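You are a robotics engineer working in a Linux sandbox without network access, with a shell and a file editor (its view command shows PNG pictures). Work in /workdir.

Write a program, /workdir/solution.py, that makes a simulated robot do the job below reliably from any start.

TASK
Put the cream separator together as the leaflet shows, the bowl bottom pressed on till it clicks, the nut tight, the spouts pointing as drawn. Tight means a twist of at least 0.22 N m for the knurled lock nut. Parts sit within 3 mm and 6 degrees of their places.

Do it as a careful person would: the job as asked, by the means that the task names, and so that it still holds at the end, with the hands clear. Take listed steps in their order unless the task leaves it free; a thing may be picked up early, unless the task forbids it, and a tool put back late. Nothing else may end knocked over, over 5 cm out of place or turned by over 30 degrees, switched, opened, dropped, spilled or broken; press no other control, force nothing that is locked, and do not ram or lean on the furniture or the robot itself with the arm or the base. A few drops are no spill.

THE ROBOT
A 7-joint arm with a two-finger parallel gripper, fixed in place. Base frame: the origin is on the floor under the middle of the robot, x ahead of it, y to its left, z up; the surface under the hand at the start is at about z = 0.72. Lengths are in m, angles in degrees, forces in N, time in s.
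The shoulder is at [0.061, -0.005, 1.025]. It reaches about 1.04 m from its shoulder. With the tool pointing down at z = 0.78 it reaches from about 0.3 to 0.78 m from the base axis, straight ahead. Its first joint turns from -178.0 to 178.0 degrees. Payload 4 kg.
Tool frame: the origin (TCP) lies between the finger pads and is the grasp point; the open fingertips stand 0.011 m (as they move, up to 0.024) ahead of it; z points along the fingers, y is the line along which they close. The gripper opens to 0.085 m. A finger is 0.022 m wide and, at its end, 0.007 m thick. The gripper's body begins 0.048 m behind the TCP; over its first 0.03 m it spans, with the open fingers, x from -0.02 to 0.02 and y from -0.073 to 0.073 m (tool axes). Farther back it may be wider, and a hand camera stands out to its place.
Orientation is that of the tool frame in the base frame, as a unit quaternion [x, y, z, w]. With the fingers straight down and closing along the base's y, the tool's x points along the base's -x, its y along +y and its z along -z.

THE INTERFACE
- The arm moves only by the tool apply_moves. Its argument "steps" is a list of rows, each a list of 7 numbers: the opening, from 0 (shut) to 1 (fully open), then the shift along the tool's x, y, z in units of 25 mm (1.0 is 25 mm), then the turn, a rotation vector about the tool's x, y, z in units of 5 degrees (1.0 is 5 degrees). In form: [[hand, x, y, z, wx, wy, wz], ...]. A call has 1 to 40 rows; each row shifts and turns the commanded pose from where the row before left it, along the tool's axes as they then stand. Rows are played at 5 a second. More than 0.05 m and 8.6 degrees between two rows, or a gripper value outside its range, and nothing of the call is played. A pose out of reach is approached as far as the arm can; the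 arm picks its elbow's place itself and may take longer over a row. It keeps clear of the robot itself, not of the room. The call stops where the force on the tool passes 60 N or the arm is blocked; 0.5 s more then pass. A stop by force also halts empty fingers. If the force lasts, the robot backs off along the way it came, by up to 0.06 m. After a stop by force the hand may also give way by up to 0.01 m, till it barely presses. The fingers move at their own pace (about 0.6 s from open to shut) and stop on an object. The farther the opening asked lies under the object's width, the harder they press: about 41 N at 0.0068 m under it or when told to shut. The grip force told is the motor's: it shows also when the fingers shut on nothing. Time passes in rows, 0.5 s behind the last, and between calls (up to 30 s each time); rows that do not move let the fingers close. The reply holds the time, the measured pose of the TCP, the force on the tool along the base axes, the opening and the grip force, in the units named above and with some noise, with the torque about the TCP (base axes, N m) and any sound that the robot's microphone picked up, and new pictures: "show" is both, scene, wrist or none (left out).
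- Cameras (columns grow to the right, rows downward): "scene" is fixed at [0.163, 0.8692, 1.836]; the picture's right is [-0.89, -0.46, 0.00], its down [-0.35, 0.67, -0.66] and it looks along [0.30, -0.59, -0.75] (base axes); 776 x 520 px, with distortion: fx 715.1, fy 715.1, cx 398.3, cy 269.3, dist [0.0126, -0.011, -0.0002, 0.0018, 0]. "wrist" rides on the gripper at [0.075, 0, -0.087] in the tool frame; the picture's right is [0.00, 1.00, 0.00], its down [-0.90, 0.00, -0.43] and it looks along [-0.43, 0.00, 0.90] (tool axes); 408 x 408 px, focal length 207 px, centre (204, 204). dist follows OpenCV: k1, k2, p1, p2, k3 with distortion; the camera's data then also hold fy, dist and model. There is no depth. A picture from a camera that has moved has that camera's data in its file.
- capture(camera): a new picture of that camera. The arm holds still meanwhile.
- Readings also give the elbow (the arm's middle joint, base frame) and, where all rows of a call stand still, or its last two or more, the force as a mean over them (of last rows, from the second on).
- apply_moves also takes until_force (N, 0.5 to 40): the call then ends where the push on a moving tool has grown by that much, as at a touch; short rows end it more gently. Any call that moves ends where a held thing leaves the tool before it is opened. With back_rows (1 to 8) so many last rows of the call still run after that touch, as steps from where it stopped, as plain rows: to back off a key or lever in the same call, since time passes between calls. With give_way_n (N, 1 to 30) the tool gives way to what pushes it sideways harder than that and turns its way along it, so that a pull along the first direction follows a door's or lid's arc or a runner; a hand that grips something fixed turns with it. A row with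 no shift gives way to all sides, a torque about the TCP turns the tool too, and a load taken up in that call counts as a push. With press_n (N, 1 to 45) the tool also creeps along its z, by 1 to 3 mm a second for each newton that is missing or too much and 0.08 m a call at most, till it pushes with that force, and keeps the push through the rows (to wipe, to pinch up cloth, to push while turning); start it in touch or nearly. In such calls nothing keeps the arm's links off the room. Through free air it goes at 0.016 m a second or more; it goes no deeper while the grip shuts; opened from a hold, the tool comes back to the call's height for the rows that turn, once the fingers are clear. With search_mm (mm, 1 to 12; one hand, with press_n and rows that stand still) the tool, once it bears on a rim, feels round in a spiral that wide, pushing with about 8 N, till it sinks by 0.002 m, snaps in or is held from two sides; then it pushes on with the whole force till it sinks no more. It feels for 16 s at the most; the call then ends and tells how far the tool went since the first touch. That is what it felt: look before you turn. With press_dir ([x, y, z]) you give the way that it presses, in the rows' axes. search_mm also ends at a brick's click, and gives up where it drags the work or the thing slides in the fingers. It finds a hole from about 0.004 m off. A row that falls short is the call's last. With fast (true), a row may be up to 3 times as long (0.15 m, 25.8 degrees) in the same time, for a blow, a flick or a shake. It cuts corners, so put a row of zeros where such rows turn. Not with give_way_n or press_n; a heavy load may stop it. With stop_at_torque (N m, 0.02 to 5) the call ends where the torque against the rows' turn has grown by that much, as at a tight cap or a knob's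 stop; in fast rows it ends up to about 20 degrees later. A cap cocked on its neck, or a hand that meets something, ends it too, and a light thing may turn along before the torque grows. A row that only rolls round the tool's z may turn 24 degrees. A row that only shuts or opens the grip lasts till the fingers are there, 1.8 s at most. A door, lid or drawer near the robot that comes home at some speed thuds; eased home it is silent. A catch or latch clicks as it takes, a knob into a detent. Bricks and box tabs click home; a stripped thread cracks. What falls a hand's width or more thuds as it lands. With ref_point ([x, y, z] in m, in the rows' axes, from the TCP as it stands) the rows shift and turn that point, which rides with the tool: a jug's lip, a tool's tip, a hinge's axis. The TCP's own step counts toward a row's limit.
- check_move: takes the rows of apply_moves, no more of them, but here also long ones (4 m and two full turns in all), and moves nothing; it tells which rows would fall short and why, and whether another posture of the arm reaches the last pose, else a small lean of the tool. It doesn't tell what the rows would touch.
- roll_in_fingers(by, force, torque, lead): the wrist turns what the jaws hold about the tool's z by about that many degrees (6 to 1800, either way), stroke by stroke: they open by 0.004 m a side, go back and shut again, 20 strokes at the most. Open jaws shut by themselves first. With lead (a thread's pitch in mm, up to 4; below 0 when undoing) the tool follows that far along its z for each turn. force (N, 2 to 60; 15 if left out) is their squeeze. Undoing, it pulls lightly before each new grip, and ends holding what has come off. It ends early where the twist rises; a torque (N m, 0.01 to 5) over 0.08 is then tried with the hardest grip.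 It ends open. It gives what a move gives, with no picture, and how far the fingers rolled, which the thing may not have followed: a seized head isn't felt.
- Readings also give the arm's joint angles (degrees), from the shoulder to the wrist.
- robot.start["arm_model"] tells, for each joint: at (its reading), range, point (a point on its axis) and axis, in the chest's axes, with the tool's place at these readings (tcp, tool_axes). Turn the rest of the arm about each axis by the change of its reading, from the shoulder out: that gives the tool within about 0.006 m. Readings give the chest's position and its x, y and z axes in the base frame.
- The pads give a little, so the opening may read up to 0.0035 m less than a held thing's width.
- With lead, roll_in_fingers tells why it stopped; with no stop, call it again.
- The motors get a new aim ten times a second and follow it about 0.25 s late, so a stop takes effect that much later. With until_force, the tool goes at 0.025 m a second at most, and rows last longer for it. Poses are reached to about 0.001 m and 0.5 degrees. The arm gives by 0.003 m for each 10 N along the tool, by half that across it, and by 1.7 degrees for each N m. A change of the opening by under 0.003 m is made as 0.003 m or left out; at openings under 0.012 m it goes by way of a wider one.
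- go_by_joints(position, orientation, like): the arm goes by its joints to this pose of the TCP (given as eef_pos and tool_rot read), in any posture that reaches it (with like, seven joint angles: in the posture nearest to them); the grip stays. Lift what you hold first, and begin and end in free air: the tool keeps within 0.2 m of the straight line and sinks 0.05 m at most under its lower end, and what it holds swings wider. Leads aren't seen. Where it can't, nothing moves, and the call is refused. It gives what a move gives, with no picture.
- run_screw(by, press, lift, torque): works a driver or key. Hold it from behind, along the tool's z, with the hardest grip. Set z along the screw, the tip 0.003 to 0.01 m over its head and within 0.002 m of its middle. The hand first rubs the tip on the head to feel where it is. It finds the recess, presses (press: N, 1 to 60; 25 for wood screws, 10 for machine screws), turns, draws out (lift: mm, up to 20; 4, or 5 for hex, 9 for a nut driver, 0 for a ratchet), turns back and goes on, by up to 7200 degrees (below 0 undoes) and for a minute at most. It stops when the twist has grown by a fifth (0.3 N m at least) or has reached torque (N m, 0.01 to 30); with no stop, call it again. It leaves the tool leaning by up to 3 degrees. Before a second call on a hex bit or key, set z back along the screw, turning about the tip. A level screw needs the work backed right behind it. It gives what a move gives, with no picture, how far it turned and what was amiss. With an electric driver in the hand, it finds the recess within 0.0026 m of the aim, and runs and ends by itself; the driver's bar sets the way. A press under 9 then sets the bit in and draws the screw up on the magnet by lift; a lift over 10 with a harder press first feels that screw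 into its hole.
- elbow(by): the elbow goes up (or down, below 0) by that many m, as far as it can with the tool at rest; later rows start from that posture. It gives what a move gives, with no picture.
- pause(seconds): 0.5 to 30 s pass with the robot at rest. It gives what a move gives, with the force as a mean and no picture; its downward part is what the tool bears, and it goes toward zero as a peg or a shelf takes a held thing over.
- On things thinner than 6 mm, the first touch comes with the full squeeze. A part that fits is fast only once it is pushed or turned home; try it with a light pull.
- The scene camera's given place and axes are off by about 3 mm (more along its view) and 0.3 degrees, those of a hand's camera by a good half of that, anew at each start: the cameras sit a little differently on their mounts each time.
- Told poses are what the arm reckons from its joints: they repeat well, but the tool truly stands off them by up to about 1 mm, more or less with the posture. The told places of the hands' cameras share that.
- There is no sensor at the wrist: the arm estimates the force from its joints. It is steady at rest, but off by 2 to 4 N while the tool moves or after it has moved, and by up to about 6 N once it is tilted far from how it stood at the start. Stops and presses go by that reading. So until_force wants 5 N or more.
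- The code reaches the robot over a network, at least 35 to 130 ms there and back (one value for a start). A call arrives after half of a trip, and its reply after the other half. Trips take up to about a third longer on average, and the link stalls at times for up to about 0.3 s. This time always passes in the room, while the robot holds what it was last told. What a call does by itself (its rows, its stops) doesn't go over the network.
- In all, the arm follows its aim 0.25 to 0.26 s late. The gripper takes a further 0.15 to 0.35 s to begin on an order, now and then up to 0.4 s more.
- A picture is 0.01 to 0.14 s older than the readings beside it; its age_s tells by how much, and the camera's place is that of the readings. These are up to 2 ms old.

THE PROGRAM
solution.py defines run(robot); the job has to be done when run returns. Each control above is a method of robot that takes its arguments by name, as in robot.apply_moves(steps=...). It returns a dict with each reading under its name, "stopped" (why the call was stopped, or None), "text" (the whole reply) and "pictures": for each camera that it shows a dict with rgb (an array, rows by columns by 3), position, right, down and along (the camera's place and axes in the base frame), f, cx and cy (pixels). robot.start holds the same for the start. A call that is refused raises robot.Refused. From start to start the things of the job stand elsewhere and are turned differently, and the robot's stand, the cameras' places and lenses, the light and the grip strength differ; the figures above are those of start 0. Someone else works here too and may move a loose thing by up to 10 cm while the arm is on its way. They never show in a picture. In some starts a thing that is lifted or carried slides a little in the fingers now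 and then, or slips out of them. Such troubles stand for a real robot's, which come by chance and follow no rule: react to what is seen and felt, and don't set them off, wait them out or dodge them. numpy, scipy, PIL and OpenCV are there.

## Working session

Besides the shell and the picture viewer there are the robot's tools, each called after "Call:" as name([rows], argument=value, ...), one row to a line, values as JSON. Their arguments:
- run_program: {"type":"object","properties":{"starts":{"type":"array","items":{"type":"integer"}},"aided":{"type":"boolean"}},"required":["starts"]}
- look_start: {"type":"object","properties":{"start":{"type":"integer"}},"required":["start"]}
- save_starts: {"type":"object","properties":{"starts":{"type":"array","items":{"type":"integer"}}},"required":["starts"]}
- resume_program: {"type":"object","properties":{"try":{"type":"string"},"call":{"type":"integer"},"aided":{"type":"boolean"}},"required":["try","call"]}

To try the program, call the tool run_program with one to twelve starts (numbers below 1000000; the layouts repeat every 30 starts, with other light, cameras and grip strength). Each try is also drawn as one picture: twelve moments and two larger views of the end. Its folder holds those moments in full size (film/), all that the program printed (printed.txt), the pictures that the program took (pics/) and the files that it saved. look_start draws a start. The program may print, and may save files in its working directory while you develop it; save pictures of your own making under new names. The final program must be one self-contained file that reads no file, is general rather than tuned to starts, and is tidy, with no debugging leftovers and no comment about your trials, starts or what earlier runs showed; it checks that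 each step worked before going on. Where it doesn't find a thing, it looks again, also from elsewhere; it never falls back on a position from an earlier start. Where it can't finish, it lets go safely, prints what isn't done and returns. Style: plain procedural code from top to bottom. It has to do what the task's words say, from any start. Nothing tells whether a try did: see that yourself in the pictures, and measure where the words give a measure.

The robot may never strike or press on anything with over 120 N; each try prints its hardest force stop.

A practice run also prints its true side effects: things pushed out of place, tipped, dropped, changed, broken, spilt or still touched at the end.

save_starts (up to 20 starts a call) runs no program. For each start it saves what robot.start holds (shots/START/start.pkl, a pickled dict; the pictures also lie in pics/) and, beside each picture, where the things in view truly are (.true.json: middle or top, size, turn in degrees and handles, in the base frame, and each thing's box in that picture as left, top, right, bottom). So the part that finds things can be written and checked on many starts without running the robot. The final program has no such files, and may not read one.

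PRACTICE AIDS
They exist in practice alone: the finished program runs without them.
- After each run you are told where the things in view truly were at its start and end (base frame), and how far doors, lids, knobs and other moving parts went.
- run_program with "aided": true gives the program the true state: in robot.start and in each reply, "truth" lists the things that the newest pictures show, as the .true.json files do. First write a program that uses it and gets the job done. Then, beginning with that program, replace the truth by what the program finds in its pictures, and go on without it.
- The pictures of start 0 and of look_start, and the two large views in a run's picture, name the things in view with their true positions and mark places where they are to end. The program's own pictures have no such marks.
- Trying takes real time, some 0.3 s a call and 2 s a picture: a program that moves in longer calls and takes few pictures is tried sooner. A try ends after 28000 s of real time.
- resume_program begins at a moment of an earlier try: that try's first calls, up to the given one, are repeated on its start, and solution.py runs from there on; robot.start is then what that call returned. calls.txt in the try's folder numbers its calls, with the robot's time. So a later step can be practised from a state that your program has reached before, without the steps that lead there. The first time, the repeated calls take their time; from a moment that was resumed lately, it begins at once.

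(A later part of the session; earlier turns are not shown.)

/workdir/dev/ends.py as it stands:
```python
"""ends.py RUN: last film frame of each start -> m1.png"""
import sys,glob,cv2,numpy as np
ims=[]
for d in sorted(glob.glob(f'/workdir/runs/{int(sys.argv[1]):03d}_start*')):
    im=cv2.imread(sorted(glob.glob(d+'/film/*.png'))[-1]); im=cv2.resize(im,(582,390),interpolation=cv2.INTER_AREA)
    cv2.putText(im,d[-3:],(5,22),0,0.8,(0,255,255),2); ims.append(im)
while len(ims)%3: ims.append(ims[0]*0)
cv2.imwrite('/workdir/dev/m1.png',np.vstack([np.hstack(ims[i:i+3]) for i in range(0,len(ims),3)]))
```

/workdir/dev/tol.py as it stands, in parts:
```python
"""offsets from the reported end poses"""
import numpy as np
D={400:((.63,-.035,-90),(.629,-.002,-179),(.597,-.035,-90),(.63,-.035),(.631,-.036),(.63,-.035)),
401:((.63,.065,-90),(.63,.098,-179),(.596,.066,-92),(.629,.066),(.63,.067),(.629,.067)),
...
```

Call:
run_program(starts=[424,425,426,427,428,429], aided=false)

```text
start 424: the program ran to its end; ended at 1104 s after 513 calls; force stops 0; side effects: none; picture: runs/058_start424/film.png
truly, at the start (base frame, m): separator base middle [0.63, 0.115, 0.77], turned -90.0 degrees; rubber ring middle [0.478, 0.378, 0.737], turned -90.0 degrees; cone disc middle [0.478, 0.459, 0.743], turned -90.0 degrees; cone disc middle [0.559, 0.297, 0.743], turned -90.0 degrees; cone disc middle [0.559, 0.378, 0.743], turned -90.0 degrees; cone disc middle [0.559, 0.459, 0.743], turned -90.0 degrees; cone disc middle [0.641, 0.297, 0.743], turned -90.0 degrees; cone disc middle [0.641, 0.378, 0.743], turned -90.0 degrees; top disc middle [0.455, 0.598, 0.731], turned -162.0 degrees; bowl hood middle [0.722, 0.297, 0.75], turned -90.0 degrees; skim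 milk spout middle [0.535, -0.065, 0.765], turned -88.0 degrees; cream spout middle [0.513, -0.271, 0.741], turned 176.0 degrees; float chamber middle [0.708, -0.059, 0.744], turned -88.0 degrees; float middle [0.72, 0.412, 0.735], turned -50.0 degrees; milk tank middle [0.723, -0.318, 0.767], turned 79.0 degrees; tap pin middle [0.518, 0.53, 0.776], turned -90.0 degrees
truly, at the end (base frame, m): separator base middle [0.63, 0.115, 0.77], turned -90.0 degrees; skim milk spout middle [0.628, 0.148, 0.836], turned -179.0 degrees; cream spout middle [0.597, 0.115, 0.882], turned -90.0 degrees; float chamber middle [0.63, 0.115, 0.907], turned -77.0 degrees; milk tank middle [0.631, 0.114, 0.959], turned 77.0 degrees; tap pin middle [0.63, 0.114, 0.974], turned -123.0 degrees
bowl hood: the fingers missed it
The separator is put together.

start 425: the program ran to its end; ended at 1080 s after 508 calls; force stops 0; side effects: none; picture: runs/058_start425/film.png
truly, at the start (base frame, m): separator base middle [0.58, -0.035, 0.77], turned -90.0 degrees; rubber ring middle [0.428, 0.228, 0.737], turned -90.0 degrees; cone disc middle [0.428, 0.309, 0.743], turned -90.0 degrees; cone disc middle [0.509, 0.147, 0.743], turned -90.0 degrees; cone disc middle [0.509, 0.228, 0.743], turned -90.0 degrees; cone disc middle [0.509, 0.309, 0.743], turned -90.0 degrees; cone disc middle [0.591, 0.147, 0.743], turned -90.0 degrees; cone disc middle [0.591, 0.228, 0.743], turned -90.0 degrees; top disc middle [0.57, 0.393, 0.738], turned 161.0 degrees; bowl hood middle [0.672, 0.147, 0.75], turned -90.0 degrees; skim milk spout middle [0.473, -0.258, 0.765], turned -82.0 degrees; cream spout middle [0.417, -0.489, 0.741], turned -9.0 degrees; float chamber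 middle [0.781, -0.152, 0.737], turned 1.0 degrees; float middle [0.709, 0.373, 0.735], turned 122.0 degrees; milk tank middle [0.612, -0.438, 0.768], turned -6.0 degrees; tap pin middle [0.468, 0.38, 0.776], turned -90.0 degrees
truly, at the end (base frame, m): separator base middle [0.58, -0.035, 0.77], turned -90.0 degrees; skim milk spout middle [0.579, -0.002, 0.836], turned -179.0 degrees; cream spout middle [0.547, -0.035, 0.882], turned -90.0 degrees; float chamber middle [0.58, -0.035, 0.907], turned 27.0 degrees; milk tank middle [0.581, -0.035, 0.959], turned 21.0 degrees; tap pin middle [0.581, -0.035, 0.974], turned -138.0 degrees
The separator is put together.

start 426: the program ran to its end; ended at 1027 s after 502 calls; force stops 0; side effects: none; picture: runs/058_start426/film.png
truly, at the start (base frame, m): separator base middle [0.53, 0.015, 0.77], turned -90.0 degrees; rubber ring middle [0.394, 0.283, 0.737], turned -89.0 degrees; cone disc middle [0.392, 0.364, 0.743], turned -89.0 degrees; cone disc middle [0.477, 0.204, 0.743], turned -89.0 degrees; cone disc middle [0.475, 0.285, 0.743], turned -89.0 degrees; cone disc middle [0.473, 0.366, 0.743], turned -89.0 degrees; cone disc middle [0.559, 0.206, 0.743], turned -89.0 degrees; cone disc middle [0.557, 0.287, 0.743], turned -89.0 degrees; top disc middle [0.369, 0.503, 0.731], turned 67.0 degrees; bowl hood middle [0.64, 0.208, 0.75], turned -89.0 degrees; skim milk spout middle [0.44, -0.208, 0.765], turned -86.0 degrees; cream spout middle [0.449, -0.451, 0.741], turned -9.0 degrees; float chamber middle [0.613, -0.195, 0.744], turned -86.0 degrees; float middle [0.558, 0.485, 0.733], turned 171.0 degrees; milk tank middle [0.693, -0.408, 0.766], turned -76.0 degrees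; tap pin middle [0.43, 0.436, 0.776], turned -89.0 degrees
truly, at the end (base frame, m): separator base middle [0.53, 0.015, 0.77], turned -90.0 degrees; skim milk spout middle [0.53, 0.049, 0.836], turned -180.0 degrees; cream spout middle [0.497, 0.015, 0.882], turned -90.0 degrees; float chamber middle [0.53, 0.015, 0.907], turned -69.0 degrees; milk tank middle [0.53, 0.015, 0.959], turned -73.0 degrees; tap pin middle [0.53, 0.016, 0.974], turned -131.0 degrees
The separator is put together.

start 427: the program ran to its end; ended at 1060 s after 504 calls; force stops 0; side effects: none; picture: runs/058_start427/film.png
truly, at the start (base frame, m): separator base middle [0.58, 0.115, 0.77], turned -90.0 degrees; rubber ring middle [0.428, 0.378, 0.737], turned -90.0 degrees; cone disc middle [0.428, 0.459, 0.743], turned -90.0 degrees; cone disc middle [0.509, 0.297, 0.743], turned -90.0 degrees; cone disc middle [0.509, 0.378, 0.743], turned -90.0 degrees; cone disc middle [0.509, 0.459, 0.743], turned -90.0 degrees; cone disc middle [0.591, 0.297, 0.743], turned -90.0 degrees; cone disc middle [0.591, 0.378, 0.743], turned -90.0 degrees; top disc middle [0.451, 0.608, 0.731], turned 40.0 degrees; bowl hood middle [0.654, 0.544, 0.75], turned -88.0 degrees; skim milk spout middle [0.465, -0.108, 0.765], turned -85.0 degrees; cream spout middle [0.422, -0.291, 0.741], turned -8.0 degrees; float chamber middle [0.764, 0.084, 0.737], turned 96.0 degrees; float middle [0.709, 0.419, 0.735], turned 0.0 degrees; milk tank middle [0.673, -0.314, 0.768], turned -165.0 degrees; tap pin middle [0.468, 0.53, 0.776], turned -90.0 degrees
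truly, at the end (base frame, m): separator base middle [0.58, 0.115, 0.77], turned -90.0 degrees; skim milk spout middle [0.579, 0.148, 0.836], turned 180.0 degrees; cream spout middle [0.547, 0.115, 0.882], turned -91.0 degrees; float chamber middle [0.579, 0.115, 0.907], turned 109.0 degrees; milk tank middle [0.579, 0.115, 0.959], turned -121.0 degrees; tap pin middle [0.579, 0.115, 0.974], turned -122.0 degrees
The separator is put together.

start 428: the program ran to its end; ended at 1033 s after 507 calls; force stops 0; side effects: none; picture: runs/058_start428/film.png
truly, at the start (base frame, m): separator base middle [0.53, 0.065, 0.77], turned -90.0 degrees; rubber ring middle [0.383, 0.331, 0.737], turned -88.0 degrees; cone disc middle [0.38, 0.412, 0.743], turned -88.0 degrees; cone disc middle [0.467, 0.254, 0.743], turned -88.0 degrees; cone disc middle [0.464, 0.335, 0.743], turned -88.0 degrees; cone disc middle [0.461, 0.416, 0.743], turned -88.0 degrees; cone disc middle [0.549, 0.257, 0.743], turned -88.0 degrees; cone disc middle [0.546, 0.338, 0.743], turned -88.0 degrees; top disc middle [0.66, 0.453, 0.738], turned -130.0 degrees; bowl hood middle [0.37, 0.05, 0.743], turned 22.0 degrees; skim milk spout middle [0.445, -0.121, 0.765], turned -89.0 degrees; cream spout middle [0.418, -0.274, 0.741], turned -179.0 degrees; float chamber middle [0.618, -0.117, 0.744], turned -89.0 degrees; float middle [0.495, 0.519, 0.735], turned 89.0 degrees; milk tank middle [0.628, -0.311, 0.768], turned -171.0 degrees; tap pin middle [0.417, 0.485, 0.776], turned -88.0 degrees
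truly, at the end (base frame, m): separator base middle [0.53, 0.065, 0.77], turned -90.0 degrees; skim milk spout middle [0.529, 0.099, 0.836], turned -179.0 degrees; cream spout middle [0.497, 0.065, 0.882], turned -90.0 degrees; float chamber middle [0.531, 0.065, 0.907], turned -65.0 degrees; milk tank middle [0.53, 0.065, 0.959], turned -132.0 degrees; tap pin middle [0.53, 0.064, 0.974], turned -122.0 degrees
The separator is put together.

start 429: the program ran to its end; ended at 1035 s after 484 calls; force stops 0; side effects: none; picture: runs/058_start429/film.png
truly, at the start (base frame, m): separator base middle [0.58, 0.115, 0.77], turned -90.0 degrees; rubber ring middle [0.428, 0.378, 0.737], turned -90.0 degrees; cone disc middle [0.428, 0.459, 0.743], turned -90.0 degrees; cone disc middle [0.509, 0.297, 0.743], turned -90.0 degrees; cone disc middle [0.509, 0.378, 0.743], turned -90.0 degrees; cone disc middle [0.509, 0.459, 0.743], turned -90.0 degrees; cone disc middle [0.591, 0.297, 0.743], turned -90.0 degrees; cone disc middle [0.591, 0.378, 0.743], turned -90.0 degrees; top disc middle [0.702, 0.524, 0.738], turned 55.0 degrees; bowl hood middle [0.672, 0.297, 0.75], turned -90.0 degrees; skim milk spout middle [0.493, -0.083, 0.765], turned -95.0 degrees; cream spout middle [0.424, -0.258, 0.741], turned 51.0 degrees; float chamber middle [0.666, -0.097, 0.744], turned -95.0 degrees; float middle [0.497, 0.617, 0.728], turned -95.0 degrees; milk tank middle [0.675, -0.351, 0.766], turned -60.0 degrees; tap pin middle [0.468, 0.53, 0.776], turned -90.0 degrees
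truly, at the end (base frame, m): separator base middle [0.58, 0.115, 0.77], turned -90.0 degrees; skim milk spout middle [0.58, 0.147, 0.836], turned -179.0 degrees; cream spout middle [0.547, 0.115, 0.882], turned -90.0 degrees; float chamber middle [0.58, 0.114, 0.907], turned -80.0 degrees; milk tank middle [0.58, 0.115, 0.959], turned -30.0 degrees; tap pin middle [0.58, 0.115, 0.974], turned -122.0 degrees
The separator is put together.
```

```bash
cd /workdir; for d in runs/05[678]_start*; do cmp -s solution.py $d/solution.py || echo differs $d; done; echo compared; python3 dev/ends.py 58
python3 - <<'P'
t=open('/workdir/dev/tol.py').read()
D='''D={424:((.63,.115,-90),(.628,.148,-179),(.597,.115,-90),(.63,.115),(.631,.114),(.63,.114)),
425:((.58,-.035,-90),(.579,-.002,-179),(.547,-.035,-90),(.58,-.035),(.581,-.035),(.581,-.035)),
426:((.53,.015,-90),(.53,.049,-180),(.497,.015,-90),(.53,.015),(.53,.015),(.53,.016)),
427:((.58,.115,-90),(.579,.148,180),(.547,.115,-91),(.579,.115),(.579,.115),(.579,.115)),
428:((.53,.065,-90),(.529,.099,-179),(.497,.065,-90),(.531,.065),(.53,.065),(.53,.064)),
429:((.58,.115,-90),(.58,.147,-179),(.547,.115,-90),(.58,.114),(.58,.115),(.58,.115))}
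'''
exec('import numpy as np\n'+D+t[t.index('for s,'):])
P
echo "slips:"; grep -c "left the tool" runs/05[678]_start*/printed.txt | grep -v ":0"; cat runs/05[678]_start*/printed.txt | sed 's/^[^:]*: //; s/stopped in row 3: //' | sort | uniq -c
```

```text
compared
424 [1.5 0.5 0.  1.4 1. ] 1 0
425 [0.6 0.5 0.  1.  1. ] 1 0
426 [0.5 0.5 0.  0.  1. ] 0 0
427 [1.1 0.8 1.  1.  1. ] 0 -1
428 [0.7 0.5 1.  0.  1. ] 1 0
429 [1.6 0.5 1.  0.  0. ] 1 0
slips:
runs/056_start400/printed.txt:2
runs/056_start403/printed.txt:2
runs/056_start405/printed.txt:1
runs/057_start413/printed.txt:1
runs/057_start416/printed.txt:1
runs/057_start420/printed.txt:1
runs/057_start423/printed.txt:2
     30 The separator is put together.
      1 it did not come along
      2 it does not sit right
      5 it is not where it was
      4 it was set down to be taken anew
      2 the fingers met something
      1 the fingers missed it
     10 the held thing left the tool; the commanded pose is now the measured one
      1 there is no way to grip it
```

View /workdir/dev/m1.png

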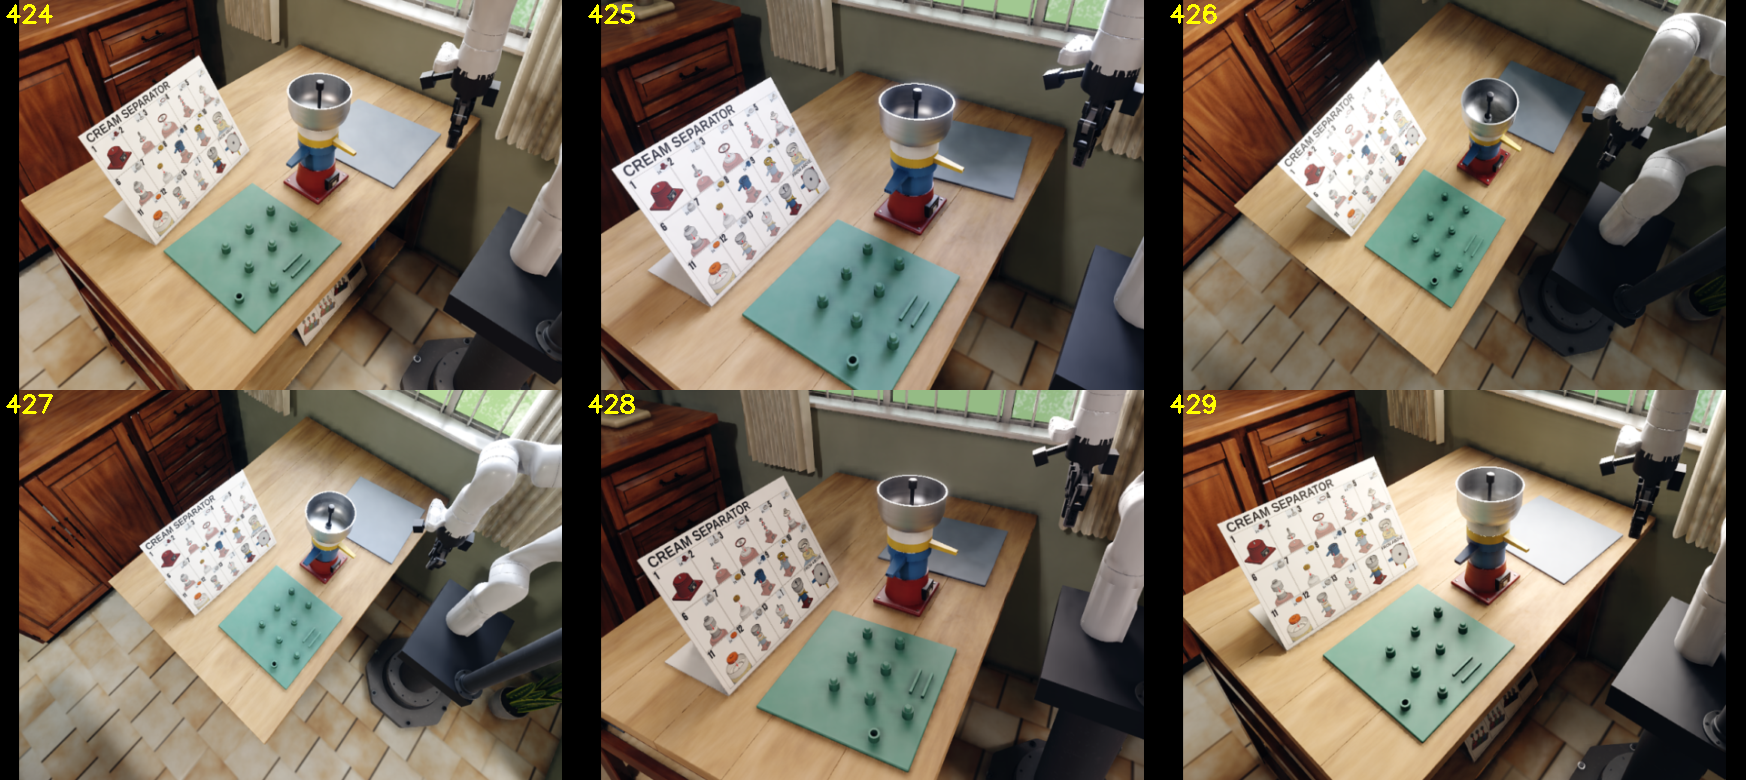

